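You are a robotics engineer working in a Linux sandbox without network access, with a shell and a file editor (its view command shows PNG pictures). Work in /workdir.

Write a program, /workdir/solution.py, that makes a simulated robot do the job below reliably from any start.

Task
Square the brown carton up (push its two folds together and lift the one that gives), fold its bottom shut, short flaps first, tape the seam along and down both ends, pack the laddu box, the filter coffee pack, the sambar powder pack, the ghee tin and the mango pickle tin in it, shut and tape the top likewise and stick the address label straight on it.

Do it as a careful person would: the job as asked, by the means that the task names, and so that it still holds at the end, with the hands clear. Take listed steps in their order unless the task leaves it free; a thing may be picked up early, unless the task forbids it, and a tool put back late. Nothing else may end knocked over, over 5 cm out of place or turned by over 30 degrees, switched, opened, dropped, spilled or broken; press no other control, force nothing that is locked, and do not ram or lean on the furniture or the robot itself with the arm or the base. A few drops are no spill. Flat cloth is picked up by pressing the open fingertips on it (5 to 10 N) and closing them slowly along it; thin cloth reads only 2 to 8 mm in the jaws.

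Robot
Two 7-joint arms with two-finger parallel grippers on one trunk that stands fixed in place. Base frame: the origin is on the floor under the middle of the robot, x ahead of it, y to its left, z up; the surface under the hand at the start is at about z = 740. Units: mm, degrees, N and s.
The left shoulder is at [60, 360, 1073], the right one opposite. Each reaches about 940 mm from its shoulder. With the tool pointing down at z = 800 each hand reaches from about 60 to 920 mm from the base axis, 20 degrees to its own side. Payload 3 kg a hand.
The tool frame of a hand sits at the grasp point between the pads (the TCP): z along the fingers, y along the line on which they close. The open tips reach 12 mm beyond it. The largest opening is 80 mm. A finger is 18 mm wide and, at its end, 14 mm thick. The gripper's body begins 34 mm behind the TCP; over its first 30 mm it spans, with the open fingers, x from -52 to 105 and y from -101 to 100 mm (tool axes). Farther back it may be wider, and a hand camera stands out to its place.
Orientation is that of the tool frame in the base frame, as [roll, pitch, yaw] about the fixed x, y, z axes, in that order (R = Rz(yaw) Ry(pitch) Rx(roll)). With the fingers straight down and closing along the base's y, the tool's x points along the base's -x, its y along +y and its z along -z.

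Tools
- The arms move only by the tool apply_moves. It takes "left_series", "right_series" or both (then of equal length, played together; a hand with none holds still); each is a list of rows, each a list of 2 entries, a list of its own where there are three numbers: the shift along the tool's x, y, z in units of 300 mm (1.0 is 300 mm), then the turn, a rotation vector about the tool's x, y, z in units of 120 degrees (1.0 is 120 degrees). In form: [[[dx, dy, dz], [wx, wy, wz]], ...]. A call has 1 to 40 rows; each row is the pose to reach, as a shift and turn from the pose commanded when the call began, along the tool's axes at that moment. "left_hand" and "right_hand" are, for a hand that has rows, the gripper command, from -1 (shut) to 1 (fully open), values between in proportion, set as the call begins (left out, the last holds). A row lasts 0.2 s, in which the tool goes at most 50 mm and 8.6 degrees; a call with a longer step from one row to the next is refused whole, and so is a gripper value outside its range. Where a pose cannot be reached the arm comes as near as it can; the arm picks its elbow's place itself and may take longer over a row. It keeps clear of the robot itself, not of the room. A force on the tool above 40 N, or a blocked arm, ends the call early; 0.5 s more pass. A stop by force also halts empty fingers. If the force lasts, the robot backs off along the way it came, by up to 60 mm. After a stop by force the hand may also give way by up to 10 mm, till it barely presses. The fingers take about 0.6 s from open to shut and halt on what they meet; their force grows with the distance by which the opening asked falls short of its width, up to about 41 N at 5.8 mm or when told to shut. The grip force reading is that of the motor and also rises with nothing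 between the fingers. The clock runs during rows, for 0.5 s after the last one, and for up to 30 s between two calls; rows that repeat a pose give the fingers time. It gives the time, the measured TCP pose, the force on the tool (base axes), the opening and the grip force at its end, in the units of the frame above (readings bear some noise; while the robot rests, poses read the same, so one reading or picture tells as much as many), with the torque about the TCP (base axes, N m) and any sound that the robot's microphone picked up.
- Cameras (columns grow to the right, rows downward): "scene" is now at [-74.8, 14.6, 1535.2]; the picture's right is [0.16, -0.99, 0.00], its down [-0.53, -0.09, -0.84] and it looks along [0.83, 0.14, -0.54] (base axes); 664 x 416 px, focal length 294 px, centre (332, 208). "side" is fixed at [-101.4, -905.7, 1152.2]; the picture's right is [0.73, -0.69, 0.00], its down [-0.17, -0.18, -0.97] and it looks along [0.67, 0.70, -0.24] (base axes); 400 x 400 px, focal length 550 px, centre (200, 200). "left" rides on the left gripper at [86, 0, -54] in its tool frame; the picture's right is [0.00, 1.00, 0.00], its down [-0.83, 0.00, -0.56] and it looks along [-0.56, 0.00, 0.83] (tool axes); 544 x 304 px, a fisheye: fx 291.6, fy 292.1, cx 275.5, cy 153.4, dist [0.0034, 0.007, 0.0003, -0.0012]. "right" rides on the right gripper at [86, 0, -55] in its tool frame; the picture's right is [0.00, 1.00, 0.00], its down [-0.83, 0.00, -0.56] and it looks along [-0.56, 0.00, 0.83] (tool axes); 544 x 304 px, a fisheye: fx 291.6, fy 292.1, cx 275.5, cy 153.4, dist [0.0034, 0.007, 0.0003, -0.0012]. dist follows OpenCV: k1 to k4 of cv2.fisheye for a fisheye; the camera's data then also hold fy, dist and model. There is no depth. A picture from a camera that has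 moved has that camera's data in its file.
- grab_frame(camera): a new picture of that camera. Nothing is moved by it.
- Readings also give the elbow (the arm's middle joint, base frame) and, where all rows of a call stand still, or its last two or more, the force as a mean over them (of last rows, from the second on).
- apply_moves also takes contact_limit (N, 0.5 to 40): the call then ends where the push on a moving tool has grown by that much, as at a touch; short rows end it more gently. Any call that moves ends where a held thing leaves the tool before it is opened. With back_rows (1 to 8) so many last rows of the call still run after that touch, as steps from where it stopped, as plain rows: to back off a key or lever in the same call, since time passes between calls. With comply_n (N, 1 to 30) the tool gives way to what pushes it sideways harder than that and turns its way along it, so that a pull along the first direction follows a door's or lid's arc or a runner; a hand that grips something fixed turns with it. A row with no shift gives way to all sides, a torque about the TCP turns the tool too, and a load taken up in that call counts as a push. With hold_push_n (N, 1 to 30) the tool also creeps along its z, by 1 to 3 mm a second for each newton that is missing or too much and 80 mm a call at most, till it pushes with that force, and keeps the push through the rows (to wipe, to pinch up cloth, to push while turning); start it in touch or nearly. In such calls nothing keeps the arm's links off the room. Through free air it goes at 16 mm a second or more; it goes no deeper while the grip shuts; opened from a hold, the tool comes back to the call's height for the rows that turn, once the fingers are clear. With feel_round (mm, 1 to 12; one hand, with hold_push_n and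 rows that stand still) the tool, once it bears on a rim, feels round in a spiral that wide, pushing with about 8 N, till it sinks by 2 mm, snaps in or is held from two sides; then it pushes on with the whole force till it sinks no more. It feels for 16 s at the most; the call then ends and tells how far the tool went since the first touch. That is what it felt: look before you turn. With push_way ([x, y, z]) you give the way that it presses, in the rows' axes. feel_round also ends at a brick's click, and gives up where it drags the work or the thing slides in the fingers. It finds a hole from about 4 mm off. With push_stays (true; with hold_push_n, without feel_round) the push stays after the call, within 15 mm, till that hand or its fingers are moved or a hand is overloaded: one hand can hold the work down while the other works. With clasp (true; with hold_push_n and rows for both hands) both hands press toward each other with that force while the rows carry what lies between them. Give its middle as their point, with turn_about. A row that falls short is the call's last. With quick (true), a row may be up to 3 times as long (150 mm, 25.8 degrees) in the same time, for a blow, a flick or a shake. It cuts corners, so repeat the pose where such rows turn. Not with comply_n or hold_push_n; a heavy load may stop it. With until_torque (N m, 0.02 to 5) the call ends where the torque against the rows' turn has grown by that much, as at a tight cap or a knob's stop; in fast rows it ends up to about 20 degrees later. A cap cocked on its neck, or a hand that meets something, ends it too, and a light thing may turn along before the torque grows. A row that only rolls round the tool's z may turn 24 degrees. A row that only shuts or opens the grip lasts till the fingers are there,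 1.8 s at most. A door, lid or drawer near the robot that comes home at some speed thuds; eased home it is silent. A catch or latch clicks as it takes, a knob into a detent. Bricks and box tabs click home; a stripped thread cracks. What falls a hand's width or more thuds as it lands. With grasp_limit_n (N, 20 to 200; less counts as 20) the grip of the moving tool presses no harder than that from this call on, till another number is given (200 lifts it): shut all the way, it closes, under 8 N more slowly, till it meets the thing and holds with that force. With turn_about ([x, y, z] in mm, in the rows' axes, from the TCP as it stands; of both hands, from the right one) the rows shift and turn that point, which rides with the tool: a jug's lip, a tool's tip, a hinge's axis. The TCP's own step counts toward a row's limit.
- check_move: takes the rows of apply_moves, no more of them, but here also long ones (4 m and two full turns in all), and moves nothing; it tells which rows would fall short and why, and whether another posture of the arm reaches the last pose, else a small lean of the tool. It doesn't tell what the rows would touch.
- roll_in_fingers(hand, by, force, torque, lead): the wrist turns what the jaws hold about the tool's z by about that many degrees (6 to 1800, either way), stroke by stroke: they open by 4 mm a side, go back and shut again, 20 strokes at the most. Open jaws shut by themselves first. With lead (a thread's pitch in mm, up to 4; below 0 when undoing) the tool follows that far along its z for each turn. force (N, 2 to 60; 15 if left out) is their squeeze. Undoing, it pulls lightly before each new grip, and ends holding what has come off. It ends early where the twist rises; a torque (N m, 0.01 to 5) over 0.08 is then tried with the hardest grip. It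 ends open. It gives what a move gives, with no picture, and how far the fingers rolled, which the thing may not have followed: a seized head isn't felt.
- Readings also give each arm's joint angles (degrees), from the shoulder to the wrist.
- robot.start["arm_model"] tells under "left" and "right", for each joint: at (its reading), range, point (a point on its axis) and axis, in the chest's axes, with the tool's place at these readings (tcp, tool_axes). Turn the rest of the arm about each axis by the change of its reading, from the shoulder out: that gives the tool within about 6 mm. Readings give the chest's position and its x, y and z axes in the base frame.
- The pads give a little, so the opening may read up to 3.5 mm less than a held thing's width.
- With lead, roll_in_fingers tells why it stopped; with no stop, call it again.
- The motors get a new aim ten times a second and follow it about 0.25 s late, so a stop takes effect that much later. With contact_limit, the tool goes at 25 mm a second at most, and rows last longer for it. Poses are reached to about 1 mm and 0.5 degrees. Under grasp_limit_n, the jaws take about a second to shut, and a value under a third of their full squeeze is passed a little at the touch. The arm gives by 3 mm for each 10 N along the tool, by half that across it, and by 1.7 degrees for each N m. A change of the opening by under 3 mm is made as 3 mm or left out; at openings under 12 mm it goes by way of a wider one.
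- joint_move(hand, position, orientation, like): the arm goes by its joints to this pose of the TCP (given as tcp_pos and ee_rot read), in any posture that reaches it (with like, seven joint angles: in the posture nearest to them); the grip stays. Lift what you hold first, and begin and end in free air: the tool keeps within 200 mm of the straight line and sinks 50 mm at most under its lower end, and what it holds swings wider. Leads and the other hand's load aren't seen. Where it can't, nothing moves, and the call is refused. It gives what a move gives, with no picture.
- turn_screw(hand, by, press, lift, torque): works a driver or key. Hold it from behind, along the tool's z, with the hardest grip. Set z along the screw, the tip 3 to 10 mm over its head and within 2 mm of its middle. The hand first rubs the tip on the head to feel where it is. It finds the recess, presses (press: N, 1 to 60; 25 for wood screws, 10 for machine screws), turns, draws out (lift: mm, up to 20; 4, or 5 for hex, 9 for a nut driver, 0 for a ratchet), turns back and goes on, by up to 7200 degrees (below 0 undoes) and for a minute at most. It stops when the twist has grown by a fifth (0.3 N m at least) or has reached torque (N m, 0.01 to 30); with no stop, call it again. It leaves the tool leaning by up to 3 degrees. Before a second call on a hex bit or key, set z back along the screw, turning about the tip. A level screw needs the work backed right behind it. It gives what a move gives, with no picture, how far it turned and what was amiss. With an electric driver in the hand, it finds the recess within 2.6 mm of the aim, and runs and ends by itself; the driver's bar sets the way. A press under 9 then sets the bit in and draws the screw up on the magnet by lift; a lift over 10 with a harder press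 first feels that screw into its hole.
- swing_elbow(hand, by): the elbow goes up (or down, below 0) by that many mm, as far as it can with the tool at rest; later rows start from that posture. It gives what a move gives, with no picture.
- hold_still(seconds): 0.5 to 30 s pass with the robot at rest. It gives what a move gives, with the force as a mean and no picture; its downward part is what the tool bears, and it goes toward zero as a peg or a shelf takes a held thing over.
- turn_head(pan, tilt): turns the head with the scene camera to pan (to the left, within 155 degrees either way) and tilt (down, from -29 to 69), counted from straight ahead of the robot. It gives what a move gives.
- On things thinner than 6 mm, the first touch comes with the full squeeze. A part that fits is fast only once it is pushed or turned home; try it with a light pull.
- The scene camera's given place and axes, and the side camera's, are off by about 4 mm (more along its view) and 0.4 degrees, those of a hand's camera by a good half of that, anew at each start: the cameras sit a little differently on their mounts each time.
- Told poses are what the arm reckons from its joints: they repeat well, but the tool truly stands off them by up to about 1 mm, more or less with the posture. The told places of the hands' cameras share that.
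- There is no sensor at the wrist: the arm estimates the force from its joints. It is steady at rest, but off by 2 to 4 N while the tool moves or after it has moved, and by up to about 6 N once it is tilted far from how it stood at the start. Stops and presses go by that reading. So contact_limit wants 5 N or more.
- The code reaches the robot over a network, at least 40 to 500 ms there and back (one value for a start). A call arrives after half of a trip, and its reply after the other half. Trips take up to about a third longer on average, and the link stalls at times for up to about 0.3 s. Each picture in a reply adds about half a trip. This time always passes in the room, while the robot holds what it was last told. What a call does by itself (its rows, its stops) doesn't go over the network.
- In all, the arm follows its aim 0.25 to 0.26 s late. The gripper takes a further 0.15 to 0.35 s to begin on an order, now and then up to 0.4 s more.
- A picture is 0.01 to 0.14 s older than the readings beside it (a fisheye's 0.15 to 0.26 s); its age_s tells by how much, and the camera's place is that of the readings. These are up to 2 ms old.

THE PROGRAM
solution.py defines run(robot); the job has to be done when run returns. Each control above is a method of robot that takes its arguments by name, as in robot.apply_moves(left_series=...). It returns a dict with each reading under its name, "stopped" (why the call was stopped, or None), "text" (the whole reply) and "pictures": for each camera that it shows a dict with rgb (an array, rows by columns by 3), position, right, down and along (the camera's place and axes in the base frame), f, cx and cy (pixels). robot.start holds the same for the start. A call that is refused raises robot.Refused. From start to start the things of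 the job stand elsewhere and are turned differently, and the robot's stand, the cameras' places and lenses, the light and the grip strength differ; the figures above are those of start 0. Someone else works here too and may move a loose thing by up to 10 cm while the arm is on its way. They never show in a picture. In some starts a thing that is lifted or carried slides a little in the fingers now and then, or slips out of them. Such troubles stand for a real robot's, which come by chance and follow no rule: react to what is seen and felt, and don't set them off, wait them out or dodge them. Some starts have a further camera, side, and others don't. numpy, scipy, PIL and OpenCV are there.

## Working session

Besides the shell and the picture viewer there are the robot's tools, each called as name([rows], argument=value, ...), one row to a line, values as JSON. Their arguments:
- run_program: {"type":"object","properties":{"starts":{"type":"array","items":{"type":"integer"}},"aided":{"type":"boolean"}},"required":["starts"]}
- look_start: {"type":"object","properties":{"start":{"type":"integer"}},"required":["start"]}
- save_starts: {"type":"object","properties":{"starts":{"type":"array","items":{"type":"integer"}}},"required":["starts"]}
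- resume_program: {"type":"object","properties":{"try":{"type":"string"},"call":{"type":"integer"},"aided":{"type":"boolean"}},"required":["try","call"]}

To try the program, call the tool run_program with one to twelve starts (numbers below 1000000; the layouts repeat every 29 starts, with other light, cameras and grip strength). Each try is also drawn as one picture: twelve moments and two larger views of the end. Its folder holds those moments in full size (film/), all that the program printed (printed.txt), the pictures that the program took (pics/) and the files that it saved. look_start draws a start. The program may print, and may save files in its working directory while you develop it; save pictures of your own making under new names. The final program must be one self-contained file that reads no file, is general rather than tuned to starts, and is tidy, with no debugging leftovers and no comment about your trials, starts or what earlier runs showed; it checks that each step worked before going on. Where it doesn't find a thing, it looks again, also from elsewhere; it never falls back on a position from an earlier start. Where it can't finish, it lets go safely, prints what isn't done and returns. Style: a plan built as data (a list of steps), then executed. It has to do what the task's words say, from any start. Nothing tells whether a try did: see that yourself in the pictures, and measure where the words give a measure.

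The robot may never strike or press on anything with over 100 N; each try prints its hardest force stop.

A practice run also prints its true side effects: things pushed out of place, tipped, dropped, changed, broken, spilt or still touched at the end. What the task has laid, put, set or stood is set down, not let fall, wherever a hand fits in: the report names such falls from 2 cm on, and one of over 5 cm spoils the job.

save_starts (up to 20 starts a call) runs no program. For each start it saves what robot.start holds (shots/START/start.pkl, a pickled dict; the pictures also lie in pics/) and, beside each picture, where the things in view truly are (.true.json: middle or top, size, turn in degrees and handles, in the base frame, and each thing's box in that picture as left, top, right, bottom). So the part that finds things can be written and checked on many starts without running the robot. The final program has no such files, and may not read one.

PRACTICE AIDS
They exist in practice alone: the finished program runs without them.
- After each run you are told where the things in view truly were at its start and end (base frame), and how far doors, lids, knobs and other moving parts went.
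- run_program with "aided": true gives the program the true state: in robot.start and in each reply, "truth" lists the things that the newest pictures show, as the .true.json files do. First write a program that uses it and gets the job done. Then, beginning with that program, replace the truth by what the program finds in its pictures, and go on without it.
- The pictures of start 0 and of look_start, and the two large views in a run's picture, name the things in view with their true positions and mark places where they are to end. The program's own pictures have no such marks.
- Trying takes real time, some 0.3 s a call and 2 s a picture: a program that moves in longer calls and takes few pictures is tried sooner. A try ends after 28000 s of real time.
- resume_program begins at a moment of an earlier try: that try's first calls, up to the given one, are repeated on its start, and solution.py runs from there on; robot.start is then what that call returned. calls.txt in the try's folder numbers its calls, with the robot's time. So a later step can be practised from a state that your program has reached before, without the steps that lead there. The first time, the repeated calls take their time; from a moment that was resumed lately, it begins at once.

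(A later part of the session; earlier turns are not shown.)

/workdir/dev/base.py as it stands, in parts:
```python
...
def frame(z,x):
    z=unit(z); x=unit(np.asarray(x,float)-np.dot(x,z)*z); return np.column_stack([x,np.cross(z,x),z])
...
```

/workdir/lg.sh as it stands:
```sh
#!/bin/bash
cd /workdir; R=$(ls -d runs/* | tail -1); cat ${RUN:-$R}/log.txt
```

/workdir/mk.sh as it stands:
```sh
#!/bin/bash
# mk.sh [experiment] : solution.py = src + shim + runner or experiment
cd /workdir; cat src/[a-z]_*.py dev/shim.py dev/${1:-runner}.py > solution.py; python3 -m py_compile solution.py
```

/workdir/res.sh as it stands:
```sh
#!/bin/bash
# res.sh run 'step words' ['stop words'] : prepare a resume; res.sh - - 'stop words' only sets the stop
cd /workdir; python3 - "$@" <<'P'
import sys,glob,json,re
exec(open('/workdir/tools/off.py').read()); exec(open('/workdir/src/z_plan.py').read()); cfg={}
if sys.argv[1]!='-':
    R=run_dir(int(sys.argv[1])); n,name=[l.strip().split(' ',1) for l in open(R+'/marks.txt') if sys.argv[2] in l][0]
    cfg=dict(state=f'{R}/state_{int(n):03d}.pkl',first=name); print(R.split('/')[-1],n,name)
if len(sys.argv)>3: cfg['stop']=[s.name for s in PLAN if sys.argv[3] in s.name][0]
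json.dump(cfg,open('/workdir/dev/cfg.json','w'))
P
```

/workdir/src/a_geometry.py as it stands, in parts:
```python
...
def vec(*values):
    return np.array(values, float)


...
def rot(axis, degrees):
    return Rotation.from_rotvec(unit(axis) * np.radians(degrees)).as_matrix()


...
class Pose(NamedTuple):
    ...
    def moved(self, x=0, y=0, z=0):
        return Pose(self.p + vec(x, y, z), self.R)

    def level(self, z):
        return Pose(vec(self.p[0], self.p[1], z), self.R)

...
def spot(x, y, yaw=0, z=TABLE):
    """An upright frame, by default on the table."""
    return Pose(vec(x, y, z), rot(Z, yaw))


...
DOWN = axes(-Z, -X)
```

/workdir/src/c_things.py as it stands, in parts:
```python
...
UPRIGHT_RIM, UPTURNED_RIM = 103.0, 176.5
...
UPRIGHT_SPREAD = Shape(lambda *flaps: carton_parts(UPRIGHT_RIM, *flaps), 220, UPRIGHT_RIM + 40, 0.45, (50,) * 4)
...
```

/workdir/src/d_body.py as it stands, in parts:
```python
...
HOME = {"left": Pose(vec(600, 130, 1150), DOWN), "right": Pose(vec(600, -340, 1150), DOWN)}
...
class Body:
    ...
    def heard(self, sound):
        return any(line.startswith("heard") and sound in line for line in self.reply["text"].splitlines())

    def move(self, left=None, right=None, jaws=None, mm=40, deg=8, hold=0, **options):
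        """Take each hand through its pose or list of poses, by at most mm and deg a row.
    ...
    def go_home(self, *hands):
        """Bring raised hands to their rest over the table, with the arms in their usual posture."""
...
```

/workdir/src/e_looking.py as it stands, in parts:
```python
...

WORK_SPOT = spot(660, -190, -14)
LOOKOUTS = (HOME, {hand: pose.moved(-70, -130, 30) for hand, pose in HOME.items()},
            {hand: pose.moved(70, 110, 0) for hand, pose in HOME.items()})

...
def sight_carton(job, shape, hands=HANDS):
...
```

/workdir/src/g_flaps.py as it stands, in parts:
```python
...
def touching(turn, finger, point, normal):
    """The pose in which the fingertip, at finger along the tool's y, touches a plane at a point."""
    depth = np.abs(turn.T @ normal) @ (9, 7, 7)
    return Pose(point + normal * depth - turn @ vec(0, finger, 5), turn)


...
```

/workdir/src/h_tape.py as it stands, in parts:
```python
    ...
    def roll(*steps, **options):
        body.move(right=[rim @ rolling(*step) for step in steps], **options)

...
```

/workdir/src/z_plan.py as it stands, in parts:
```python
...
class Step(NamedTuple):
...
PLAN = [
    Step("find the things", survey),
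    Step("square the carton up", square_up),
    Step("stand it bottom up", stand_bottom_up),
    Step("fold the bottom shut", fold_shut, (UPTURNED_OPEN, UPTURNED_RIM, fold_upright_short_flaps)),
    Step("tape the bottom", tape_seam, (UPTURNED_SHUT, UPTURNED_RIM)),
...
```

```bash
cd /workdir && cat src/f_carton.py src/g_flaps.py src/h_tape.py
```

```text
# ------------------------------------------------ squaring and turning over

FLAT_SPOT = spot(680, -150, -10)


def slide_flat_carton(job):
    """Press on the flat carton and slide it to where both hands reach its folds well."""
    body = job.body
    for _ in range(4):
        frame = sight_carton(job, FLAT).frame
        distance, angle = frame.gap(FLAT_SPOT)
        if distance < 20 and angle < 5:
            return
        press = Pose(vec(0, 0, 19), DOWN)
        body.move(left=HOME["left"], right=(frame @ press).moved(z=30), jaws=80)
        body.move(right=frame @ press, mm=6)
        body.move(right=FLAT_SPOT @ press, mm=8, deg=2)
        body.move(right=(FLAT_SPOT @ press).moved(z=150))
    raise Trouble("the flat carton does not slide into place")


def at_folds(opening, squeeze, swing=None):
    """Fingertips at the flat carton's two folds as its lower crease opens and its long wall swings up."""
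    diagonal = np.hypot(220 + 150 * cos(opening), 150 * sin(opening))
    if swing is None:
        level = np.degrees(np.arcsin(150 * sin(opening) / diagonal))
        swing = level + (opening - level) * max(0, 1 - opening / 40)
    other = opening - swing
    drift = np.clip((opening - 20) / 70, 0, 1)
    crease = vec(-21 * drift, -35 - 110 * drift, 14)
    tips = (crease + vec(0, 220 * cos(swing) - squeeze, 220 * sin(swing)),
            crease + vec(0, squeeze - 150 * cos(other), 150 * sin(other)))
    tilts = np.clip(other - 36, 0, 50), np.clip(swing - 30, 0, 50) * (opening > 50)
    turns = [rot(X, -side * tilt) @ axes(-Z, side * Y) for side, tilt in zip((1, -1), tilts)]
    return [Pose(tip + 9 * turn[:, 0], turn) for tip, turn in zip(tips, turns)]


def raised(pair, height):
    return [pose.moved(z=height) for pose in pair]


def square_up(job):
    """Push the folds together, lift the left one, and bend the creases past square so that they stay."""
    body = job.body
    slide_flat_carton(job)
    frame = job.places["carton"]
    apart = at_folds(0, -12)
    body.move_both(frame, [raised(apart, 130), raised(apart, 25)], jaws=50)
    body.move_both(frame, [apart, at_folds(0, 14)], mm=5)
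    body.move_both(frame, [at_folds(*step) for step in ((4, 14), (8, 12), (12, 9), (16, 6), (22, 3))], mm=4)
    body.move_both(frame, [at_folds(opening, -1) for opening in range(30, 91, 10)], mm=10)
    bending = ((100, 39), (110, 43), (120, 45), (135, 47), (146, 49), (138, 40), (127, 30), (118, 22), (112, 17))
    body.move_both(frame, [at_folds(opening, -2, swing) for opening, swing in bending], mm=8, deg=4)
    left, right = at_folds(112, -2, 17)
    body.move(left=frame @ left.moved(y=30), mm=3)
    body.move_both(frame, [(left.moved(0, 60, 30), right.moved(0, -40, 20))], mm=10)
    body.move_both(frame, [(left.moved(0, 60, 130), right.moved(0, -40, 160))])
    job.places["carton"] = frame @ spot(-21, -35, 0, 0)
    skew, = sight_carton(job, TUBE).joints
    if abs(skew) > 45:
        raise Trouble("the carton has not stayed square")


def at_end_wall(side, tilt, roll, squeeze):
    """Fingertips at an end wall, the hand tilt degrees below level and rolled about its own axis."""
    reach = HALF_LENGTH + 2 + 12 * cos(tilt) + 9 * sin(tilt) - squeeze
    return Pose(side * reach * Y, rot(X, side * tilt) @ rot(Y, roll) @ axes(-side * Y, -Z))


def shove(job, distance):
    """Push the carton along its seam, to the left or, below 0, to the right."""
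    body, frame, side = job.body, job.places["carton"], -1 if distance > 0 else 1
    pushing = at_end_wall(side, 45, 0, 0).moved(z=65)
    hand, other = HANDS[::side]
    body.move(**{hand: [frame @ pushing.moved(0, 45 * side, 150), frame @ pushing.moved(y=25 * side)],
                 other: HOME[other].moved(y=-120 * side)}, jaws=60)
    body.move(**{hand: frame @ pushing.moved(y=distance)}, mm=8)
    body.move(**{hand: [frame @ pushing.moved(y=distance + 25 * side), frame @ pushing.moved(0, distance + 45 * side, 200)]})
    job.places["carton"] = frame @ spot(0, distance, 0, 0)


def turn_over(job, hold, landing, angle, tilt, opening, squeeze, left_ahead=0):
    """Clasp the carton at the frame hold, roll it by the angle, and set it down with that frame at landing.

    With the left hand rolled 90 degrees ahead, its fingers lie one above the other and keep a tube square.
    """
    body = job.body

    def carry(*steps, **options):
        body.move(*[[frame @ at_end_wall(side, slope, roll + left_ahead * (side > 0), push)
                     for frame, slope, roll, push in steps] for side in (1, -1)], **options)

    carry((hold.moved(z=190), 50, 0, -50), (hold.moved(z=70), tilt, 0, -25), (hold, tilt, 0, -18), jaws=opening, mm=25)
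    carry((hold, tilt, 0, squeeze), mm=4)
    aloft = landing.level(TABLE + 190)
    carry((hold.moved(z=25), tilt, 0, squeeze), (aloft, tilt, 0, squeeze), mm=10, deg=3)
    carry(*[(aloft, tilt, roll, squeeze) for roll in range(45, angle + 1, 45)], mm=15)
    carry((landing.moved(z=10), tilt, angle, squeeze), mm=12)
    carry((landing.moved(z=-1), tilt, angle, squeeze), mm=2)
    carry((landing, tilt, angle, -15), mm=5)
    carry((landing.moved(z=50), 15, angle, -45), (landing.level(1100), 50, angle - 90, -90))
    body.go_home()


def stand_bottom_up(job):
    found = sight_carton(job, TUBE)
    aside = WORK_SPOT.p[1] - 10 - found.frame.p[1] - found.joints[0] / 2
    if abs(aside) > 25:
        shove(job, aside)
        found = sight_carton(job, TUBE)
    hold = found.frame @ spot(-22, 0.6 * found.joints[0], 0, 115)
    turn_over(job, hold, WORK_SPOT @ spot(36, 0, 0, 125.5 + 22), 90, 0, 30, 7, left_ahead=90)
    job.places["carton"] = WORK_SPOT


def turn_upright(job):
    hold = sight_carton(job, UPTURNED_SHUT).frame @ spot(0, 0, 0, UPTURNED_RIM + 2 - 75)
    turn_over(job, hold, WORK_SPOT @ spot(0, 0, 0, 75), 180, 7, 40, 10)
    job.places["carton"] = WORK_SPOT

# --------------------------------------------------------------------- flaps
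# These poses are given in the frame of the carton's rim. Side 1 is left, or far.


def touching(turn, finger, point, normal):
    """The pose in which the fingertip, at finger along the tool's y, touches a plane at a point."""
    depth = np.abs(turn.T @ normal) @ (9, 7, 7)
    return Pose(point + normal * depth - turn @ vec(0, finger, 5), turn)


def on_short_flap(side, folded, out, turn, finger, gap=0):
    """A fingertip on the outer face of a short flap, out mm from its crease."""
    along, normal = vec(0, -side * sin(folded), cos(folded)), vec(0, side * cos(folded), sin(folded))
    return touching(turn, finger, vec(0, side * 110, -4) + out * along + (4 + gap) * normal, normal)


def folding_short(folded, out, gap=0, beside=0):
    """Both hands on the short flaps, the left one nearer and the right one farther by beside."""
    return [on_short_flap(side, folded, out, rot(X, -side * 30) @ DOWN, -side * 47, gap).moved(x=-side * beside)
            for side in (1, -1)]


def pinching_long(side, folded, back=0):
    """The right hand at the end of a long flap, with the flap between its jaws; it stays level at a spread flap."""
    out = np.interp(folded, (-55, -10, 20), (40, 58, 64))
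    return Pose(vec(side * 75, -104 - back, -1) + rot(Y, -side * folded) @ vec(side * 2, 0, out),
                rot(Y, -side * max(folded, -10)) @ axes(Y, Z))


def holding_down(x, y, height, tilt=60):
    """The left hand's fingertips across the top, height above the shut flaps."""
    return touching(rot(X, tilt) @ axes(-Y, -Z), 0, vec(x, y, 4 + height), Z)


ON_BOTH_SHORT_FLAPS = Pose(vec(-42, 0, 11), DOWN)


def fold_upright_short_flaps(body, rim):
    """Overbend both short flaps, so that they stay low enough for the left hand to press both."""
    start = folding_short(0, 58, 15)
    body.move_both(rim, [raised(start, 110), start], jaws=80, mm=25)
    body.move_both(rim, [folding_short(folded, 58 - folded / 15) for folded in range(0, 91, 15)], mm=8)
    body.move_both(rim, [folding_short(folded, 52) for folded in (100, 110, 122)], mm=4)
    body.move_both(rim, [folding_short(folded, 52) for folded in (105, 90, 70, 50)], mm=10)
    left, right = raised(folding_short(40, 55), 60)
    body.move_both(rim, [(left, right), (left.moved(z=20), right.moved(0, -120, 20))])
    body.move(left=[rim @ ON_BOTH_SHORT_FLAPS.moved(z=110), rim @ ON_BOTH_SHORT_FLAPS.moved(z=50)], mm=25)
    body.move(left=rim @ ON_BOTH_SHORT_FLAPS, mm=5)


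def fold_spread_short_flaps(body, rim):
    """Fold both short flaps; the right hand keeps its flap down until the left hand presses both."""
    start = folding_short(-65, 88, 8)
    body.move_both(rim, [raised(start, 110), start], jaws=80, mm=25)
    arc = ((-60, 72, 12), (-45, 62, 8), (-20, 58, 3), (0, 58), (15, 58), (30, 58), (45, 58),
           (60, 56, 0, 14), (75, 54, 0, 28), (90, 52, 0, 42))
    body.move_both(rim, [folding_short(*step) for step in arc], mm=8)
    body.move_both(rim, [folding_short(100, 50, 0, 42), folding_short(108, 48, 0, 42)], mm=4)
    keeping = folding_short(96, 45, 0, 42)[1]
    rising = [folding_short(folded, 52, 0, 42)[0] for folded in (90, 70, 50, 35)]
    rising.append(on_short_flap(1, 30, 60, DOWN, 47, 10).moved(x=-42))
    body.move(left=[rim @ pose for pose in rising], right=rim @ keeping, mm=10)
    pressing = [on_short_flap(1, folded, 60, DOWN, 47).moved(x=-42) for folded in (35, 50, 65, 80)]
    body.move(left=[rim @ pose for pose in pressing + [ON_BOTH_SHORT_FLAPS]], mm=8)
    body.move(right=[rim @ keeping.moved(0, -20, 25), rim @ keeping.moved(0, -90, 90)])


def fold_long_flap(body, rim, side, rest):
    upright = -min(rest, 10)
    body.move(right=rim @ pinching_long(side, -rest, 50), jaws=70)
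    body.move(right=[rim @ pinching_long(side, folded) for folded in np.linspace(-rest, upright, 3)], mm=10)
    body.grip("right", 0)
    body.move(right=[rim @ pinching_long(side, folded) for folded in np.linspace(upright, 74, 14)], deg=7)


def release_long_flap(body, rim, side):
    body.grip("right", 10)
    body.move(right=rim @ pinching_long(side, 72, 30), mm=10)


def fold_shut(job, shape, height, fold_short_flaps):
    """Fold the short flaps, then the long ones; the left hand stays on them."""
    body = job.body
    found = sight_carton(job, shape)
    rim = found.frame.moved(z=height)
    near, far = found.joints[:2] or (0, 0)
    fold_short_flaps(body, rim)
    fold_long_flap(body, rim, 1, far)
    body.move(left=[rim @ ON_BOTH_SHORT_FLAPS.moved(z=70), rim @ holding_down(40, 130, 80),
                    rim @ holding_down(77, 92, 50, 30)], mm=20)
    body.move(left=rim @ holding_down(77, 92, 10, 30), mm=6)
    release_long_flap(body, rim, 1)
    body.move(left=rim @ holding_down(77, 92, -3, 30), right=rim @ pinching_long(1, 20, 35))
    fold_long_flap(body, rim, -1, near)
    body.move(left=[rim @ holding_down(77, 92, 60, 30), rim @ holding_down(10, 50, 65)], mm=15)
    body.move(left=rim @ holding_down(10, 50, 13), mm=4)
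    release_long_flap(body, rim, -1)
    body.move(left=[rim @ holding_down(5, 50, 0), rim @ holding_down(0, 48, -13)], mm=3)
    body.move(right=[rim @ Pose(vec(0, -170, 100), rot(X, -10) @ axes(Y, Z)),
                     rim @ Pose(vec(0, -270, 150), rot(X, -50) @ rot(Y, 120) @ axes(Y, -Z)), HOME["right"]])


def spreading_short(spread, out, gap=0):
    pair = []
    for side in (1, -1):
        along, normal = vec(0, side * sin(spread), cos(spread)), vec(0, -side * cos(spread), sin(spread))
        point = vec(0, side * HALF_LENGTH, -4) + out * along + (2 + gap) * normal
        pair.append(touching(rot(X, -side * 15) @ DOWN, -side * 47, point, normal))
    return pair


def spreading_long(spread, out, gap=0):
    pair = []
    for side in (-1, 1):
        along, normal = vec(side * sin(spread), 0, cos(spread)), vec(-side * cos(spread), 0, sin(spread))
        turn = rot(X, side * 20) @ rot(Y, side * 10) @ axes(-Z, side * X)
        point = vec(side * HALF_WIDTH, 0, 0) + out * along + (2 + gap + 7 * abs(turn[:, 1] @ normal)) * normal
        pair.append(touching(turn, 0, point, normal))
    return pair


def spread_flaps(job):
    """Bend the four top flaps outward, two opposite ones at a time, so that a hand fits in."""
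    body = job.body
    rim = sight_carton(job, UPRIGHT_OPEN).frame.moved(z=UPRIGHT_RIM)

    def bend(pushing, start, opening):
        body.move_both(rim, [raised(start, 80)], jaws=opening, hold=2)
        body.move_both(rim, [start], mm=10)
        body.move_both(rim, [pushing(0, 66)] + [pushing(spread, 58) for spread in range(15, 106, 15)], mm=10)
        body.move_both(rim, [pushing(spread, 58) for spread in (80, 55, 40)] + [raised(pushing(40, 58), 130)], mm=15)

    bend(spreading_short, spreading_short(0, 60, 15), 80)
    start = spreading_long(0, 68, 10)
    body.move(left=rim @ Pose(vec(-60, 150, 170), start[0].R),
              right=[rim @ Pose(vec(60, -200, 170), rot(Z, 90) @ DOWN), rim @ Pose(vec(70, -120, 170), start[1].R)], jaws=0)
    bend(spreading_long, start, 0)
    body.move(left=HOME["left"], right=Pose(vec(720, -330, 1080), rot(Z, 90) @ DOWN), jaws=80)
    body.go_home()
    if min(sight_carton(job, UPRIGHT_SPREAD).joints) < 25:
        raise Trouble("the flaps have sprung back")

# ---------------------------------------------------------------------- tape

GUN_GRIP = Pose(vec(0, 0, 29), DOWN @ rot(Y, -10))
ROLLER = Pose(vec(-177, -33, 0), np.eye(3))
ASIDE = Pose(vec(600, 480, 1150), DOWN)
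GUN_WAYPOINT = Pose(vec(680, -420, 1080), rot(Z, -15) @ rot(X, -50) @ rot(Z, 10) @ GUN_GRIP.R)


def rolling(y, height, pitch):
    """The right hand's pose for the gun's roller at y along the seam, the gun pitch degrees below level."""
    turn = axes(X, vec(0, cos(pitch), sin(pitch)))
    return Pose(vec(0, y, height) - turn @ ROLLER.p, turn @ rot(Y, -10))


def take_gun(job):
    body = job.body
    frame = sight(job, "tape gun", TAPE_GUN, lambda gun: {"right": viewing(gun.at(vec(10, 10, 30)), 290, gun.yaw)}).frame
    grip = frame @ GUN_GRIP
    body.move(right=[grip.moved(z=120), grip.moved(z=35)], jaws=50)
    if body.move(right=grip, mm=10, contact_limit=10):
        raise Trouble("the hand has landed on the tape gun")
    body.grip("right", 0, hold=5)
    if not 18 < body.width("right") < 26:
        raise Trouble("the tape gun's handle is not in the jaws")
    job.holding["right"] = "tape gun"
    body.move(right=grip.moved(z=200), mm=20)
    body.move(right=GUN_WAYPOINT, deg=6)


def return_gun(job):
    body = job.body
    grip = job.places["tape gun"] @ GUN_GRIP
    body.move(right=[GUN_WAYPOINT, grip.moved(z=200), grip.moved(z=25)], deg=6)
    body.move(right=grip.moved(z=-3), mm=4, contact_limit=8)
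    body.grip("right", 50)
    del job.holding["right"]
    body.move(right=grip.moved(z=250))


def tape_seam(job, shape, height):
    """While the left hand holds the flaps: roll tape up the right end, along the seam and down the left end."""
    body = job.body
    rim = sight_carton(job, shape, ["right"]).frame.moved(z=height)
    take_gun(job)

    def roll(*steps, **options):
        body.move(right=[rim @ rolling(*step) for step in steps], **options)

    roll((-170, 36, 85), deg=6)
    roll((-170, -55, 85), (-140, -55, 85), mm=15)
    for depth in (-119, -115, -111, -107):
        roll((depth, -55, 85), mm=3)
        roll((depth, -35, 85), mm=3)
        if body.heard("rip") and not body.heard("snap"):
            break
        roll((-135, -35, 85), (-135, -55, 85), mm=10)
    roll((depth, 0, 85), mm=5)
    roll((-118, 8, 85), (-112, 12, 85), (-100, 12, 85), (-60, 12, 85), mm=5)
    body.move(left=rim @ holding_down(0, 50, 20), mm=5)
    body.move(left=[rim @ holding_down(0, 90, 60), rim @ holding_down(0, 300, 100), ASIDE], mm=25)
    roll((-20, 9, 70), (20, 9, 55), (60, 9, 45), (105, 9, 45), mm=6, deg=3)
    roll((112, 12, 45), (134, 12, 35), (134, -8, 16), mm=5, deg=3)
    turn = rot(vec(0.6, 0.8, 0), -3) @ rot(Z, -55) @ DOWN
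    brace = Pose(rim.at(vec(0, 58, 6)), turn)
    around = [Pose(vec(560, 400, 1230), turn), Pose(vec(600, 30, 1200), turn), brace.moved(z=90)]
    body.move(left=around + [brace.moved(z=28)], right=body.aim["right"], jaws=0)
    body.move(left=brace, right=body.aim["right"], mm=4)
    note(body.reply['left_elbow'],body.reply['right_elbow'],body.reply['right_joint angles'])
    roll((117, -8, 16), mm=3)
    roll((117, -55, 16), (135, -55, 16), mm=4)
    body.move(left=around[::-1])
    roll((140, -55, 40), (150, -55, 55), (165, -55, 70), (180, -55, 85), (230, -55, 85), mm=10)
    roll((230, 170, 85), (-200, 170, 85))
    return_gun(job)
    body.go_home()
```

```bash
cd /workdir && cat src/i_goods.py src/j_label.py src/z_plan.py dev/shim.py dev/runner.py tools/off.py; cat dev/x5.py
```

```text
# --------------------------------------------------------------------- goods

CAMERA_FAR = axes(-Z, X)
BITE = 3


def reach_of(hand, frame):
    """How far a place is from a hand's shoulder, and in which direction."""
    offset = frame.p[:2] - SHOULDER[hand]
    return np.linalg.norm(offset), np.degrees(np.arctan2(offset[1], offset[0]))


def grip_on(good, lean):
    """The hand's pose in the frame of a thing that it holds by its top."""
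    return Pose(vec(0, 0, good.size[2] - BITE), rot(Y, -lean) @ CAMERA_FAR)


def facing(good, hand, frame):
    """The thing's frame, turned as far as its shape or the wrist's range asks."""
    heading = reach_of(hand, frame)[1]
    return spot(*frame.p[:2], heading + 5 if good.round else np.clip(frame.yaw, heading - 16, heading + 90))


def turn_camera_far(body, hand):
    if body.aim[hand].R[0, 0] < 0:
        side = 1 if hand == "left" else -1
        body.move(**{hand: Pose(HOME[hand].p + vec(30, 40 * side, -100), rot(Z, -90 * side) @ DOWN)})


def pick(job, good, hand, lean):
    """Look at a thing from close above, grip it and lift it."""
    body, grip = job.body, grip_on(good, lean)
    turn_camera_far(body, hand)

    def hover(frame):
        pose = facing(good, hand, frame) @ grip
        return pose.moved(z=120)

    body.move(**{hand: hover(job.places[good.name]).level(990)}, jaws=80)
    frame = sight(job, good.name, good.shape, lambda frame: {hand: hover(frame)}).frame
    pose = facing(good, hand, frame) @ grip
    body.move(**{hand: pose.moved(z=25)}, jaws=good.size[1] + 22)
    if body.move(**{hand: pose}, mm=10, contact_limit=8):
        raise Trouble(f"the hand has landed on the {good.name}")
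    body.grip(hand, 0, hold=6, grasp_limit_n=20)
    if not -5 < body.width(hand) - good.size[1] < 2:
        raise Trouble(f"the {good.name} is not square in the jaws")
    job.holding[hand] = good.name
    body.move(**{hand: pose.level(990)}, mm=25)


def set_down(job, good, hand, pose):
    """Lower the held thing to a pose, or until it touches, let go and rise."""
    body = job.body
    body.move(**{hand: [pose.level(990), pose.moved(z=50)]}, mm=25)
    body.move(**{hand: pose}, mm=6, contact_limit=6)
    body.grip(hand, good.size[1] + 8)
    del job.holding[hand]
    body.move(**{hand: pose.level(990)}, mm=20)


def pack(job, good):
    body = job.body
    pick(job, good, "left", good.lean)
    floor = sight_carton(job, UPRIGHT_SPREAD, ["right"]).frame.moved(z=9)
    body.move(right=HOME["right"].moved(y=-80))
    low_edge = vec(0, np.sign(good.slant) * good.size[1] / 2, 0)
    turn = rot(X, -good.slant)
    slanted = Pose(vec(*good.place) + good.lift * Z + low_edge - turn @ low_edge, turn)
    set_down(job, good, "left", floor @ slanted @ grip_on(good, good.lean))
    body.picture("left")

# --------------------------------------------------------------------- label

LABEL_HAND = axes(rot(Y, 55) @ X, Y)


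def under_label(along, height, opening):
    """In the label's frame: the lower fingertip along mm past its near edge and height above it."""
    tip = vec(along - 57, 0, FEEDER_HEIGHT + height)
    return Pose(tip - LABEL_HAND @ vec(0, -opening / 2, 12), LABEL_HAND)


def clear_lane(job):
    """Push the carton to the left until the hand has room behind the label."""
    frame = sight_carton(job, UPRIGHT_SHUT).frame
    label = job.places["address label"]
    corners = label.local(frame.at(block((-79, 79), (-114,), (0,))))
    distance = (75 - corners[:, 1].min()) / cos(frame.yaw - label.yaw)
    if distance > 0:
        shove(job, distance)


def stick_label(job):
    body = job.body
    clear_lane(job)
    top = sight_carton(job, UPRIGHT_SHUT).frame.moved(z=UPRIGHT_RIM + 2)
    body.move(left=ASIDE)
    label = sight(job, "address label", LABEL,
                  lambda frame: {"right": viewing(frame.at(vec(0, 0, FEEDER_HEIGHT)), 230, 0, 42)}).frame
    body.move(right=label @ under_label(-15, 110, 40), jaws=40)
    body.move(right=label @ under_label(-15, -20, 40), mm=15)
    body.move(right=[label @ under_label(12, -20, 40), label @ under_label(14, 2, 40)], mm=4)
    body.move(right=label @ under_label(14, 6, 16), jaws=16, mm=3)
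    body.move(right=label @ under_label(14, 12, 0), jaws=0, mm=2, hold=3)
    job.holding["right"] = "address label"
    held = under_label(14, 12, 0)
    body.move(right=[label @ held.moved(0, 0, 25), label @ held.moved(-20, 0, 60), label @ held.moved(-40, 0, 120)], mm=5)
    body.move(right=label @ held.moved(-40, 0, 200), mm=20)
    body.picture("right")

    def laying(y, height):
        return top @ Pose(vec(-37, y, height), rot(Z, 90) @ LABEL_HAND)

    body.move(right=laying(5, 140), mm=20)
    body.move(right=[laying(*step) for step in ((5, 97), (-8, 86), (-23, 72), (-39, 50), (-47, 33))], mm=4)
    body.grip("right", 10)
    del job.holding["right"]
    body.move(right=laying(-70, 36), mm=3)
    body.move(right=[laying(-130, 70), laying(-130, 150)], mm=15)
    body.go_home()
    sight_carton(job, UPRIGHT_SHUT)

# ---------------------------------------------------------------------- plan


class Step(NamedTuple):
    name: str
    action: object
    arguments: tuple = ()


PLAN = [
    Step("find the things", survey),
    Step("square the carton up", square_up),
    Step("stand it bottom up", stand_bottom_up),
    Step("fold the bottom shut", fold_shut, (UPTURNED_OPEN, UPTURNED_RIM, fold_upright_short_flaps)),
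    Step("tape the bottom", tape_seam, (UPTURNED_SHUT, UPTURNED_RIM)),
    Step("turn the carton upright", turn_upright),
    Step("spread the top flaps", spread_flaps),
    *[Step(f"pack the {good.name}", pack, (good,)) for good in GOODS],
    Step("clear the hands", lambda job: job.body.go_home()),
    Step("fold the top shut", fold_shut, (UPRIGHT_SPREAD, UPRIGHT_RIM, fold_spread_short_flaps)),
    Step("tape the top", tape_seam, (UPRIGHT_SHUT, UPRIGHT_RIM)),
    Step("stick the label on", stick_label),
]

# ---- development shim
import pickle,json,time,os,traceback,sys
np.set_printoptions(precision=1,suppress=True,linewidth=200)
LOG=open('log.txt','w'); TR={}; CNT=[0]
def log(*a): print(*a,file=LOG,flush=True)
def ii(a): return '['+','.join(str(int(round(x))) for x in a)+']'
def angs():
    c=TR.get('brown carton')
    s=f"C{ii(c['centre'])}{c['yaw']+90:.0f}"+(f"t{c['tilt']}" if c['tilt'] not in(0,90) else '')+' ' if c else ''
    return s+' '.join(''.join(w[0] for w in n.split()[2:])+f"={t['now']:.0f}" for n,t in sorted(FRESH.items()) if 'now' in t and abs(t['now'])>2 and abs(t['now']-90)>1.5 and 'back wall' not in n and 'right wall' not in n)
FRESH={}
class Proxy:
    def __init__(s,r): s._r=r; s.start=r.start; s.Refused=r.Refused
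    def __getattr__(s,name):
        def call(**kw):
            try: r=getattr(s._r,name)(**kw)
            except s.Refused as e: log('REFUSED',name,e); raise
            CNT[0]+=1
            if 'truth' in r and name=='grab_frame' : FRESH.clear(); FRESH.update({t['name']:t for t in r['truth']}); TR.update(FRESH)
            elif 'truth' in r: FRESH.clear(); FRESH.update({t['name']:t for t in r['truth']}); TR.update(FRESH)
            if name=='joint_move': h=kw['hand']; log(f"#{CNT[0]} J{h[0]}",ii(r[h+'_joint angles']),r['stopped'] or '')
            if name=='grab_frame' and 'truth' in r: json.dump(r['truth'],open(f'truth_{CNT[0]:03d}.json','w'))
            if name=='grab_frame':
                p=r['pictures'][kw['camera']]; nm=f"p{CNT[0]:03d}_{kw['camera']}"; cv2.imwrite(nm+'.png',p['rgb'][:,:,::-1])
                d={k:np.asarray(v).tolist() for k,v in p.items() if k!='rgb'}; b=JOB[0].body; d['grey']=np.asarray(b.grey.get(kw['camera'],[])).tolist(); d['w']=b.reply.get(kw['camera']+'_grip_width',80); json.dump(d,open(nm+'.json','w'))
            return r
        return call
_play=Body.play
def play(s,rows,options):
    t=time.time(); n=CNT[0]
    try: return _play(s,rows,options)
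    finally:
        if CNT[0]>n:
            r=s.reply; line=f"#{CNT[0]}"
            for h in HANDS:
                F=s.force(h)
                if h not in rows[0]:
                    if np.linalg.norm(F)>8: line+=f" ({h[0]}F{ii(F)})"
                    continue
                P=s.pose(h); e,ea=P.gap(rows[-1][h])
                line+=f" {h[0].upper()}{ii(P.p)}"+(f" e{ii(P.p-rows[-1][h].p)}/{ea:.0f}" if e>3 or ea>1.5 else '')+(f" F{ii(F)}" if np.linalg.norm(F)>4 else '')+(f" w{s.width(h):.1f}" if h+'_hand' in options else '')+(f" q{ii(r[h+'_joint angles'])}" if ea>4 or e>12 else '')
            extra=[l for l in r['text'].split('\n') if not l.startswith(('clock','left_','right_','chest','head ','head:','pictures','truth','left joints','right joints','stops so','stopped in'))]
            log(line,'|',angs(),(r['stopped'] or '')[:90],*[e[:160].replace('rip, ','r') for e in extra])
Body.play=play
_fit=fit
def fit(pictures,shape,guess,*a,**k):
    s=_fit(pictures,shape,guess,*a,**k); FITS.append(s); return s
FITS=[]; JOB=[None]
def note(*a): log('  ',*a)
def print(*a,**k):
    import builtins
    builtins.print(*a,**k)
    if 'file' not in k: builtins.print('!!',*a,file=LOG,flush=True)
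def snap(cams=('scene','side')):
    for c in cams:
        try: JOB[0].body.robot.grab_frame(camera=c)
        except Exception as e: pass
def dump(o):
    if isinstance(o,Pose): return ('Pose',o.p,o.R)
    if isinstance(o,Sighting): return ('Sighting',)+tuple(dump(x) for x in o)
    if isinstance(o,dict): return {k:dump(v) for k,v in o.items()}
    return o
def undump(o):
    if isinstance(o,tuple) and o and isinstance(o[0],str) and o[0] in('Pose','Sighting'): return globals()[o[0]](*[undump(x) for x in o[1:]])
    if isinstance(o,dict): return {k:undump(v) for k,v in o.items()}
    return o
def mark(job,name):
    log(f'=== {name} @{CNT[0]} t={job.body.reply["clock"]:.0f} real={time.time()-T0:.0f}')
    st=dict(n=CNT[0],TR=TR,job=dump({k:v for k,v in vars(job).items() if k!='body'}),body=dump({k:v for k,v in vars(job.body).items() if k not in('robot','reply')}))
    pickle.dump(st,open(f'state_{CNT[0]:03d}.pkl','wb')); open('marks.txt','a').write(f'{CNT[0]} {name}\n')
T0=time.time()
def begin(robot):
    job=Job(Proxy(robot)); JOB[0]=job; cfg=json.load(open('/workdir/dev/cfg.json')); first=None
    if robot.start['clock']>0:
        st=pickle.load(open(cfg['state'],'rb')); CNT[0]=st['n']; TR.update(st['TR']); vars(job).update(undump(st['job'])); vars(job.body).update(undump(st['body'])); first=cfg['first']
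    return job,cfg,first
_recognise=recognise
def carton_truth(shape):
    g=lambda n: np.array(FRESH['brown carton'+n]['centre'])
    c=FRESH.get('brown carton')
    if c is None: return None
    yaw=wrap(c['yaw']+90,180)
    if shape is FLAT: return spot(*c['centre'][:2],yaw)@spot(0,-75,0,0)
    if shape is TUBE: return spot(*c['centre'][:2],yaw)
    F=spot(*c['centre'][:2],yaw)
    return F@spot(77 if shape in(UPTURNED_OPEN,UPTURNED_SHUT) else -77,0,0,0)
def recognise(pictures,shape,guess=None):
    FITS.clear(); f=_recognise(pictures,shape,guess)
    name=[k for k,v in globals().items() if v is shape]; name=name[0] if name else [g.name for g in GOODS if g.colour==shape.parts()[0][0]] or ['address label']; name=name if isinstance(name,str) else name[0]
    if guess is None and not VERB: return f
    if f is None: note('see',name,'NONE',[(ii(x.frame.p[:2]),round(float(x.match),2),round(x.seen,2)) for x in FITS[-2:]]); return f
    t=FRESH.get({'LABEL':'address label'}.get(name,name)); F=spot(*t['centre'][:2],t['yaw']+90*('label' in t['name'])) if t else (carton_truth(shape) if name.isupper() and name not in('TAPE_GUN','LABEL') else None)
    note('see',name,ii(f.frame.p[:2]),f'{f.frame.yaw:.1f}',ii(f.joints) if f.joints else '',f'm{f.match:.2f} s{f.seen:.2f}',f"err{F.local(f.frame.p)[:2]} {wrap(f.frame.yaw-F.yaw,180):.1f}" if F else '')
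    return f
VERB=False
def run(robot):
    job,cfg,first=begin(robot); names=[s.name for s in PLAN]
    for step in PLAN[names.index(first) if first else 0:]:
        mark(job,step.name)
        if step.name==cfg.get('stop'): snap(); return
        try: step.action(job,*step.arguments)
        except Exception as e:
            log('FAIL',traceback.format_exc(limit=-4) if not isinstance(e,Trouble) else repr(e)); snap(); return
        if step.name==names[0]: note({k[:5]:ii([*v.p[:2],v.yaw]) for k,v in job.places.items()})
    mark(job,'end'); snap()
import sys,glob,json,pickle,time,os
sys.path.insert(0,'/workdir/tools')
from mont import mont
for f in sorted(glob.glob('/workdir/src/[a-y]_*.py')): exec(compile(open(f).read(),f,'exec'))
np.set_printoptions(precision=1,suppress=True,linewidth=200)
def ii(a): return '['+','.join(str(int(round(x))) for x in a)+']'
def raw(f):
    c=json.load(open(f+'.json')); c['rgb']=cv2.imread(f+'.png')[:,:,::-1]; return c
CAM=Pose(vec(86,0,-54.5),np.column_stack([Y,vec(-.826,0,-.5635),vec(-.5635,0,.826)]))
def load(f,w=80,grey=None):
    c=raw(f); hid=[]
    if c.get('model')=='fisheye':
        T=Pose(np.array(c['position']),np.array([c['right'],c['down'],c['along']]).T)@CAM.inverse()
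        hid=[T.at(np.vstack([block((-13,13),(s*(w/2-3),s*(w/2+18)),(-9,15)),block((-15,15),(s*(w/2+3),s*(w/2+32)),(-34,))])) for s in (1,-1)]
    return Picture(c,hid,grey)
def truth(n):
    T={}
    for f in glob.glob(f'/workdir/shots/{n}/pics/*.true.json'):
        d=json.load(open(f))
        for t in (d if isinstance(d,list) else d['things']): T[t['name']]=t
    return T
def draw(pic,shape,s,step=1.0,margin=30):
    v=Overhead(pic,s.frame.at(vec(0,0,shape.height)),shape.reach+margin,step)
    im=cv2.cvtColor(v.hsv,cv2.COLOR_HSV2BGR); im=np.clip(im*80,0,255).astype(np.uint8); im[~v.seen]//=3
    parts=shape.parts(*(s.joints or shape.joints))
    for col in {c for c,_ in parts}:
        m=v.outline([s.frame.at(p) for c,p in parts if c==col]); cv2.drawContours(im,cv2.findContours(m,cv2.RETR_LIST,1)[0],-1,(255,255,0),1)
    return im
def run_dir(n=None): return sorted(glob.glob(f'/workdir/runs/{n:03d}_*' if n is not None else '/workdir/runs/*'))[-1]
def rpic(R,n):
    f=glob.glob(f'{R}/p{n:03d}_*.json')[0][:-5]; c=json.load(open(f+'.json'))
    return load(f,c['w'],np.array(c['grey'],np.float32) if c['grey'] else None)
def rtruth(R,n): return {t['name']:t for t in json.load(open(f'{R}/truth_{n:03d}.json'))}
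import re
def rows_of(o,poses): return [[(o.local(p.p)/300).tolist(),(turn_between(o.R,p.R)/120).tolist()] for p in poses]
def chk(b,L):
    r=b.robot._r.check_move(left_series=rows_of(b.aim['left'],L)); t=r['text']
    return ' | '.join(f"{m[0][0]}:{m[1][:24]} {m[2][:22]}" for m in re.findall(r'(left|right) hand would fall short: row ([\d, ]+) \(row \d+: ([^;]*)',t)) or 'ok'
def run(robot):
    job=Job(Proxy(robot)); JOB[0]=job; b=job.body
    rim=spot(664,-190,-13,843)
    turn=rot(vec(0.6,0.8,0),-3)@rot(Z,-55)@DOWN
    def st(): log('   ',ii(b.reply['left_elbow']),ii(b.reply['left_joint angles']),ii(b.reply['right_elbow']),ii(b.reply['right_joint angles']))
    def probe():
        st()
        for x,l in ((0,58),(40,58),(-40,58),(0,10)):
            for yaw in (-55,0):
                t=rot(vec(0.6,0.8,0),-3)@rot(Z,yaw)@DOWN; brace=Pose(rim.at(vec(x,l,6)),t)
                log((x,l,yaw),chk(b,[brace.moved(z=z) for z in range(140,-61,-20)]))
    b.move(left=[Pose(vec(560,400,1230),turn),Pose(vec(600,30,1200),turn)],jaws=0); probe()
    b.reply=b.robot.swing_elbow(hand='left',by=100); probe()
    b.reply=b.robot.swing_elbow(hand='right',by=-60); probe()
    b.reply=b.robot.swing_elbow(hand='right',by=-60); probe()
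    snap()
```

```bash
cd /workdir && cat runs/058*/marks.txt && ls runs/058* | head -50 && tail -30 runs/060*/log.txt | cut -c1-220
```

```text
121 spread the top flaps
139 pack the laddu box
155 pack the filter coffee pack
170 pack the sambar powder pack
185 pack the ghee tin
200 pack the mango pickle tin
215 clear the hands
217 fold the top shut
calls.txt
film
film.png
log.txt
marks.txt
p123_left.json
p123_left.png
p124_right.json
p124_right.png
p138_left.json
p138_left.png
p139_right.json
p139_right.png
p143_left.json
p143_left.png
p149_right.json
p149_right.png
p155_left.json
p155_left.png
p158_left.json
p158_left.png
p164_right.json
p164_right.png
p170_left.json
p170_left.png
p173_left.json
p173_left.png
p179_right.json
p179_right.png
p185_left.json
p185_left.png
p188_left.json
p188_left.png
p194_right.json
p194_right.png
p200_left.json
p200_left.png
p203_left.json
p203_left.png
p209_right.json
p209_right.png
p215_left.json
p215_left.png
p219_left.json
p219_left.png
p220_right.json
p220_right.png
p228_scene.json
p228_scene.png
p229_side.json
#248 (lF[3,4,16]) R[682,-516,972] | C[741,-206,792]-13  
   see TAPE_GUN [713,-522] 10.1  m0.86 s0.95 
#250 (lF[2,3,17]) R[714,-522,805] w49.7 | C[741,-206,792]-13  
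#251 (lF[2,3,16]) R[713,-522,769] | C[741,-206,792]-13  
#252 (lF[2,2,16]) R[713,-522,769] w22.0 | C[741,-206,792]-13  
#253 (lF[1,3,17]) R[713,-522,969] F[0,-1,-4] | C[741,-206,792]-13  
#254 (lF[2,2,16]) R[680,-421,1079] F[1,-2,-4] | C[741,-206,792]-13  
#255 (lF[1,3,17]) R[619,-372,1057] F[-2,-1,-7] | C[741,-206,792]-13  
#256 (lF[2,2,16]) R[626,-342,967] F[-3,-1,-8] | C[741,-206,792]-13  
#257 (lF[1,3,17]) R[631,-325,966] e[0,-3,-1]/2 F[-4,-5,-5] | C[741,-206,792]-13   heard: rip
#258 (lF[2,3,16]) R[631,-324,986] e[0,-3,-1]/2 F[-4,-5,-6] | C[741,-206,792]-13   heard: snap, rip
#259 (lF[2,2,16]) R[628,-337,967] F[0,-1,-5] | C[741,-206,792]-13  
#260 (lF[1,3,17]) R[632,-321,968] e[0,-4,0]/2 F[-3,-7,-5] | C[741,-206,792]-13   heard: snap, rip
#261 (lF[1,3,17]) R[632,-320,987] e[0,-3,0]/2 F[-5,-6,-7] | C[741,-206,792]-13   heard: snap, rip
#262 (lF[1,3,17]) R[627,-337,967] F[-3,0,-5] | C[741,-206,792]-13  
#263 (lF[1,3,17]) R[633,-317,968] e[0,-4,1]/2 F[-3,-8,-5] | C[741,-206,792]-13   heard: snap, rip
#264 (lF[1,3,17]) R[633,-317,986] e[0,-3,-1]/2 F[-5,-6,-7] | C[741,-206,792]-13   heard: snap, rip
#265 (lF[2,3,16]) R[627,-337,967] F[-1,0,-7] | C[741,-206,792]-13   heard: rip
#266 (lF[1,3,17]) R[634,-313,967] e[0,-4,0]/2 F[-2,-9,-6] | C[741,-206,792]-13   heard: snap, rip
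#267 (lF[1,3,16]) R[633,-312,987] e[-1,-3,-1]/2 F[-3,-6,-7] | C[741,-206,792]-13   heard: snap, rip
#268 (lF[1,3,17]) R[627,-337,967] F[-2,-1,-6] | C[741,-206,792]-13  
#269 (lF[1,3,17]) R[634,-313,1022] e[0,-4,-1]/2 F[-4,-6,-6] | C[741,-206,792]-13   heard: rip
#270 (lF[3,2,16]) R[646,-264,1041] e[1,0,7]/1 F[-3,-1,7] | C[741,-206,792]-13   heard: rip
#271 L[672,-136,884] e[-2,2,2]/0 | C[741,-206,792]-13   heard: rip
#272 L[598,480,1152] F[1,4,2] | C[741,-206,792]-13  
#273 R[696,-41,1007] e[1,0,4]/1 F[-2,-2,5] | C[741,-206,792]-13   heard: rrrrrip
#274 R[709,13,1005] e[0,0,4]/1 F[-2,-2,6] | C[741,-206,792]-13   heard: rrip
#275 R[728,99,915] F[-1,1,-5] | C[741,-206,792]-13  
#276 L[673,-130,939] e[-2,2,62]/0 w0.0 q[13,62,49,58,-44,73,0] R[728,100,915] F[-1,-1,-4] w22.0 | C[741,-206,792]-13   left hand out of reach, approached as far as the arm can: row 26 (row 26: the arm would meet the othe
FAIL Trouble('the left hand fell short of its pose')
```

```bash
cd /workdir && python3 - <<'P'
import re
p='src/g_flaps.py'; s=open(p).read()
s+='''

def draw_carton_left(job):
    """Hook two fingertips behind the left wall and draw the packed carton to where the arms cross freely over it."""
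    body = job.body
    body.go_home()
    rim = sight_carton(job, UPRIGHT_SPREAD).frame.moved(z=UPRIGHT_RIM)
    goal = TOP_SPOT.moved(z=UPRIGHT_RIM)
    turn = rot(X, 20) @ rot(Z, -90) @ DOWN
    hooked = touching(turn, 0, vec(0, 110, -12), -Y)
    free = hooked.moved(y=-14)
    body.move(left=[rim @ free.moved(z=130), rim @ free.moved(z=40)], right=HOME["right"], jaws={"left": 50})
    body.move(left=[rim @ free, rim @ hooked, goal @ hooked], mm=8, deg=2)
    body.move(left=[goal @ free, goal @ free.moved(z=130)], mm=20)
    job.places["carton"] = TOP_SPOT
    body.move(left=HOME["left"], jaws=80)
'''
open(p,'w').write(s)
p='src/e_looking.py'; s=open(p).read()
s=s.replace("WORK_SPOT = spot(660, -190, -14)\n","WORK_SPOT = spot(660, -190, -14)\nTOP_SPOT = spot(668, -132, -11)\n"); open(p,'w').write(s)
p='src/z_plan.py'; s=open(p).read()
s=s.replace('Step("clear the hands", lambda job: job.body.go_home()),','Step("draw the carton to the left", draw_carton_left),'); open(p,'w').write(s)
p='src/h_tape.py'; s=open(p).read()
s=s.replace('''    roll((-170, -55, 85), (-140, -55, 85), mm=15)
    for depth in (-119, -115, -111, -107):
        roll((depth, -55, 85), mm=3)
        roll((depth, -35, 85), mm=3)
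        if body.heard("rip") and not body.heard("snap"):
            break
        roll((-135, -35, 85), (-135, -55, 85), mm=10)
''','''    roll((-170, -45, 85), (-140, -45, 85), mm=15)
    for depth in (-119, -115, -111, -107):
        roll((depth, -45, 85), mm=3)
        roll((depth, -25, 85), mm=3)
        if body.heard("rip"):
            break
        roll((-135, -25, 85), (-135, -45, 85), mm=10)
''')
s=s.replace('''    roll((117, -55, 16), (135, -55, 16), mm=4)''','''    roll((117, -48, 16), (135, -48, 16), mm=4)''')
s=s.replace("roll((140, -55, 40), (150, -55, 55), (165, -55, 70), (180, -55, 85), (230, -55, 85), mm=10)","roll((140, -48, 40), (150, -48, 55), (165, -48, 70), (180, -48, 85), (230, -48, 85), mm=10)")
open(p,'w').write(s)
s=open('res.sh').read()
s=s.replace("    cfg=dict(","    name=[s.name for s in PLAN if os.environ['FIRST'] in s.name][0] if 'FIRST' in os.environ else name\n    cfg=dict(")
open('res.sh','w').write(s)
P
./mk.sh && FIRST='draw the carton' ./res.sh 58 'clear the hands'
```

```text
058_start19 215 draw the carton to the left
```

resume_program(try="058_start19", call=215, aided=true)

```text
start 19: the program ran to its end; ended at 509 s after 8 calls; force stops 0; side effects: none; picture: runs/063_start19/film.png
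truly, at the start (base frame, mm): brown carton middle [715.0, -65.0, 742.0], turned -90.0 degrees; laddu box middle [630.0, 240.0, 757.0], turned 2.0 degrees; brown carton inside top [670.0, -65.0, 818.0], turned -90.0 degrees; filter coffee pack middle [630.0, 130.0, 758.0], turned 2.0 degrees; sambar powder pack middle [775.0, 240.0, 755.0], turned 2.0 degrees; ghee tin middle [755.0, 135.0, 760.0], turned -90.0 degrees; mango pickle tin middle [850.0, 135.0, 760.0], turned -90.0 degrees; address label middle [920.0, -310.0, 815.0], turned -90.0 degrees; brown carton back bottom flap middle [626.0, -215.0, 751.0], turned to 0.0 degrees (shut 90.0, open 0.0); brown carton right bottom flap middle [630.0, -250.0, 744.0], turned to -0.0 degrees (shut 90.0, open 0.0); brown carton back wall middle [715.0, -215.0, 751.0], turned to 178.0 degrees (shut 90.0, open 0.0); brown carton right wall middle [715.0, -251.0, 744.0], turned to 2.0 degrees (shut 90.0, open 0.0); brown carton back top flap middle [804.0, -215.0, 751.0], turned to 0.0 degrees (shut 90.0, open 0.0); brown carton front bottom flap middle [626.0, -65.0, 742.0], turned to 0.0 degrees (shut 90.0, open 0.0); brown carton left bottom flap middle [630.0, -30.0, 748.0], turned to 0.0 degrees (shut 90.0, open 0.0); red tape gun middle [744.0, -496.0, 769.0], turned 10.0 degrees
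truly, at the end (base frame, mm): brown carton middle [734.0, -207.0, 792.0], turned -105.0 degrees; laddu box middle [656.0, -233.0, 765.0], turned -14.0 degrees; filter coffee pack middle [678.0, -151.0, 765.0], turned -14.0 degrees; sambar powder pack middle [676.0, -155.0, 798.0], turned -15.0 degrees; ghee tin middle [628.0, -224.0, 802.0], turned -92.0 degrees; mango pickle tin middle [681.0, -239.0, 802.0], turned -94.0 degrees; address label middle [920.0, -310.0, 815.0], turned -90.0 degrees; brown carton left top flap middle [695.0, -52.0, 863.0], turned to -51.9 degrees (shut 90.0, open 0.0); brown carton back top flap middle [557.0, -163.0, 867.0], turned to -50.3 degrees (shut 90.0, open 0.0); brown carton front top flap middle [763.0, -215.0, 867.0], turned to -51.0 degrees (shut 90.0, open 0.0); brown carton left wall middle [688.0, -81.0, 792.0], turned to 88.6 degrees (shut 90.0, open 0.0); brown carton back wall middle [585.0, -171.0, 792.0], turned to 91.4 degrees (shut 90.0, open 0.0); brown carton left bottom flap middle [679.0, -118.0, 746.0], turned to 89.9 degrees (shut 90.0, open 0.0); brown carton right top flap middle [624.0, -326.0, 862.0], turned to -52.4 degrees (shut 90.0, open 0.0); brown carton back bottom flap middle [622.0, -180.0, 742.0], turned to 90.2 degrees (shut 90.0, open 0.0); brown carton front bottom flap middle [697.0, -197.0, 742.0], turned to 90.2 degrees (shut 90.0, open 0.0)
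truly, parts that move: brown carton back bottom flap turns from 90 (shut) to 0 (open) degrees: 0 at the start, 0 to 90.2 on the way, 90.2 at the end; brown carton right bottom flap turns from 90 (shut) to 0 (open) degrees: -0 at the start, -0 to 90 on the way, 89.9 at the end; brown carton back wall turns from 90 (shut) to 0 (open) degrees: 178 at the start, 91.4 to 178 on the way, 91.4 at the end; brown carton right wall turns from 90 (shut) to 0 (open) degrees: 2 at the start, 2 to 88.6 on the way, 88.6 at the end; brown carton back top flap turns from 90 (shut) to 0 (open) degrees: 0 at the start, -100.5 to 1.4 on the way, -50.3 at the end; brown carton front bottom flap turns from 90 (shut) to 0 (open) degrees: 0 at the start, 0 to 90.2 on the way, 90.2 at the end; brown carton left bottom flap turns from 90 (shut) to 0 (open) degrees: 0 at the start, 0 to 89.9 on the way, 89.9 at the end; brown carton right top flap turns from 90 (shut) to 0 (open) degrees: 0 at the start, -104.5 to 0 on the way, -52.4 at the end
```

```bash
cd /workdir && ./lg.sh | cut -c1-400
```

```text
=== draw the carton to the left @215 t=496 real=176
#216 Jl [23,4,0,101,0,74,23] 
#217 Jr [4,-4,-2,111,0,72,2] 
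#218 L[621,-61,1073] R[621,-318,1072] | C[734,-207,792]-15 btf=-50 ftf=-51 ltf=-52 rtf=-52 
   see UPRIGHT_SPREAD [660,-190] -14.2 [52,54,52,51] m0.72 s0.97 err[ 1.  -3.3] 0.8
#221 L[659,-92,1003] e[-22,18,127]/38 w49.5 q[36,64,8,26,-9,101,-29] R[606,-334,1128] e[6,6,-22]/6 q[4,-1,-3,112,6,72,-1] | C[734,-207,792]-15 btf=-50 ftf=-51 ltf=-52 rtf=-52  left hand out of reach, approached as far as the arm can: row 10 (row 10: the arm is stretched; short by 9.0 mm and 7.0 degrees)
FAIL Trouble('the left hand fell short of its pose')
```

```bash
cd /workdir && python3 - <<'P'
p='src/g_flaps.py'; s=open(p).read()
i=s.index("    turn = rot(X, 20) @ rot(Z, -90) @ DOWN")
s=s[:i]+'''    turn = rot(X, 10) @ rot(Z, 90) @ DOWN
    hooked = touching(turn, 0, vec(0, 110, -12), -Y)
    free = hooked.moved(y=-14)
    body.move(left=HOME["left"].moved(y=120), right=(rim @ free).level(1050), jaws={"right": 50})
    body.move(right=rim @ free.moved(z=40))
    body.move(right=[rim @ free, rim @ hooked, goal @ hooked], mm=8, deg=2)
    body.move(right=[goal @ free, goal @ free.moved(z=130)], mm=20)
    job.places["carton"] = TOP_SPOT
    body.move(right=HOME["right"], jaws=80)
'''
open(p,'w').write(s)
P
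./mk.sh
```

```text
(no output)
```

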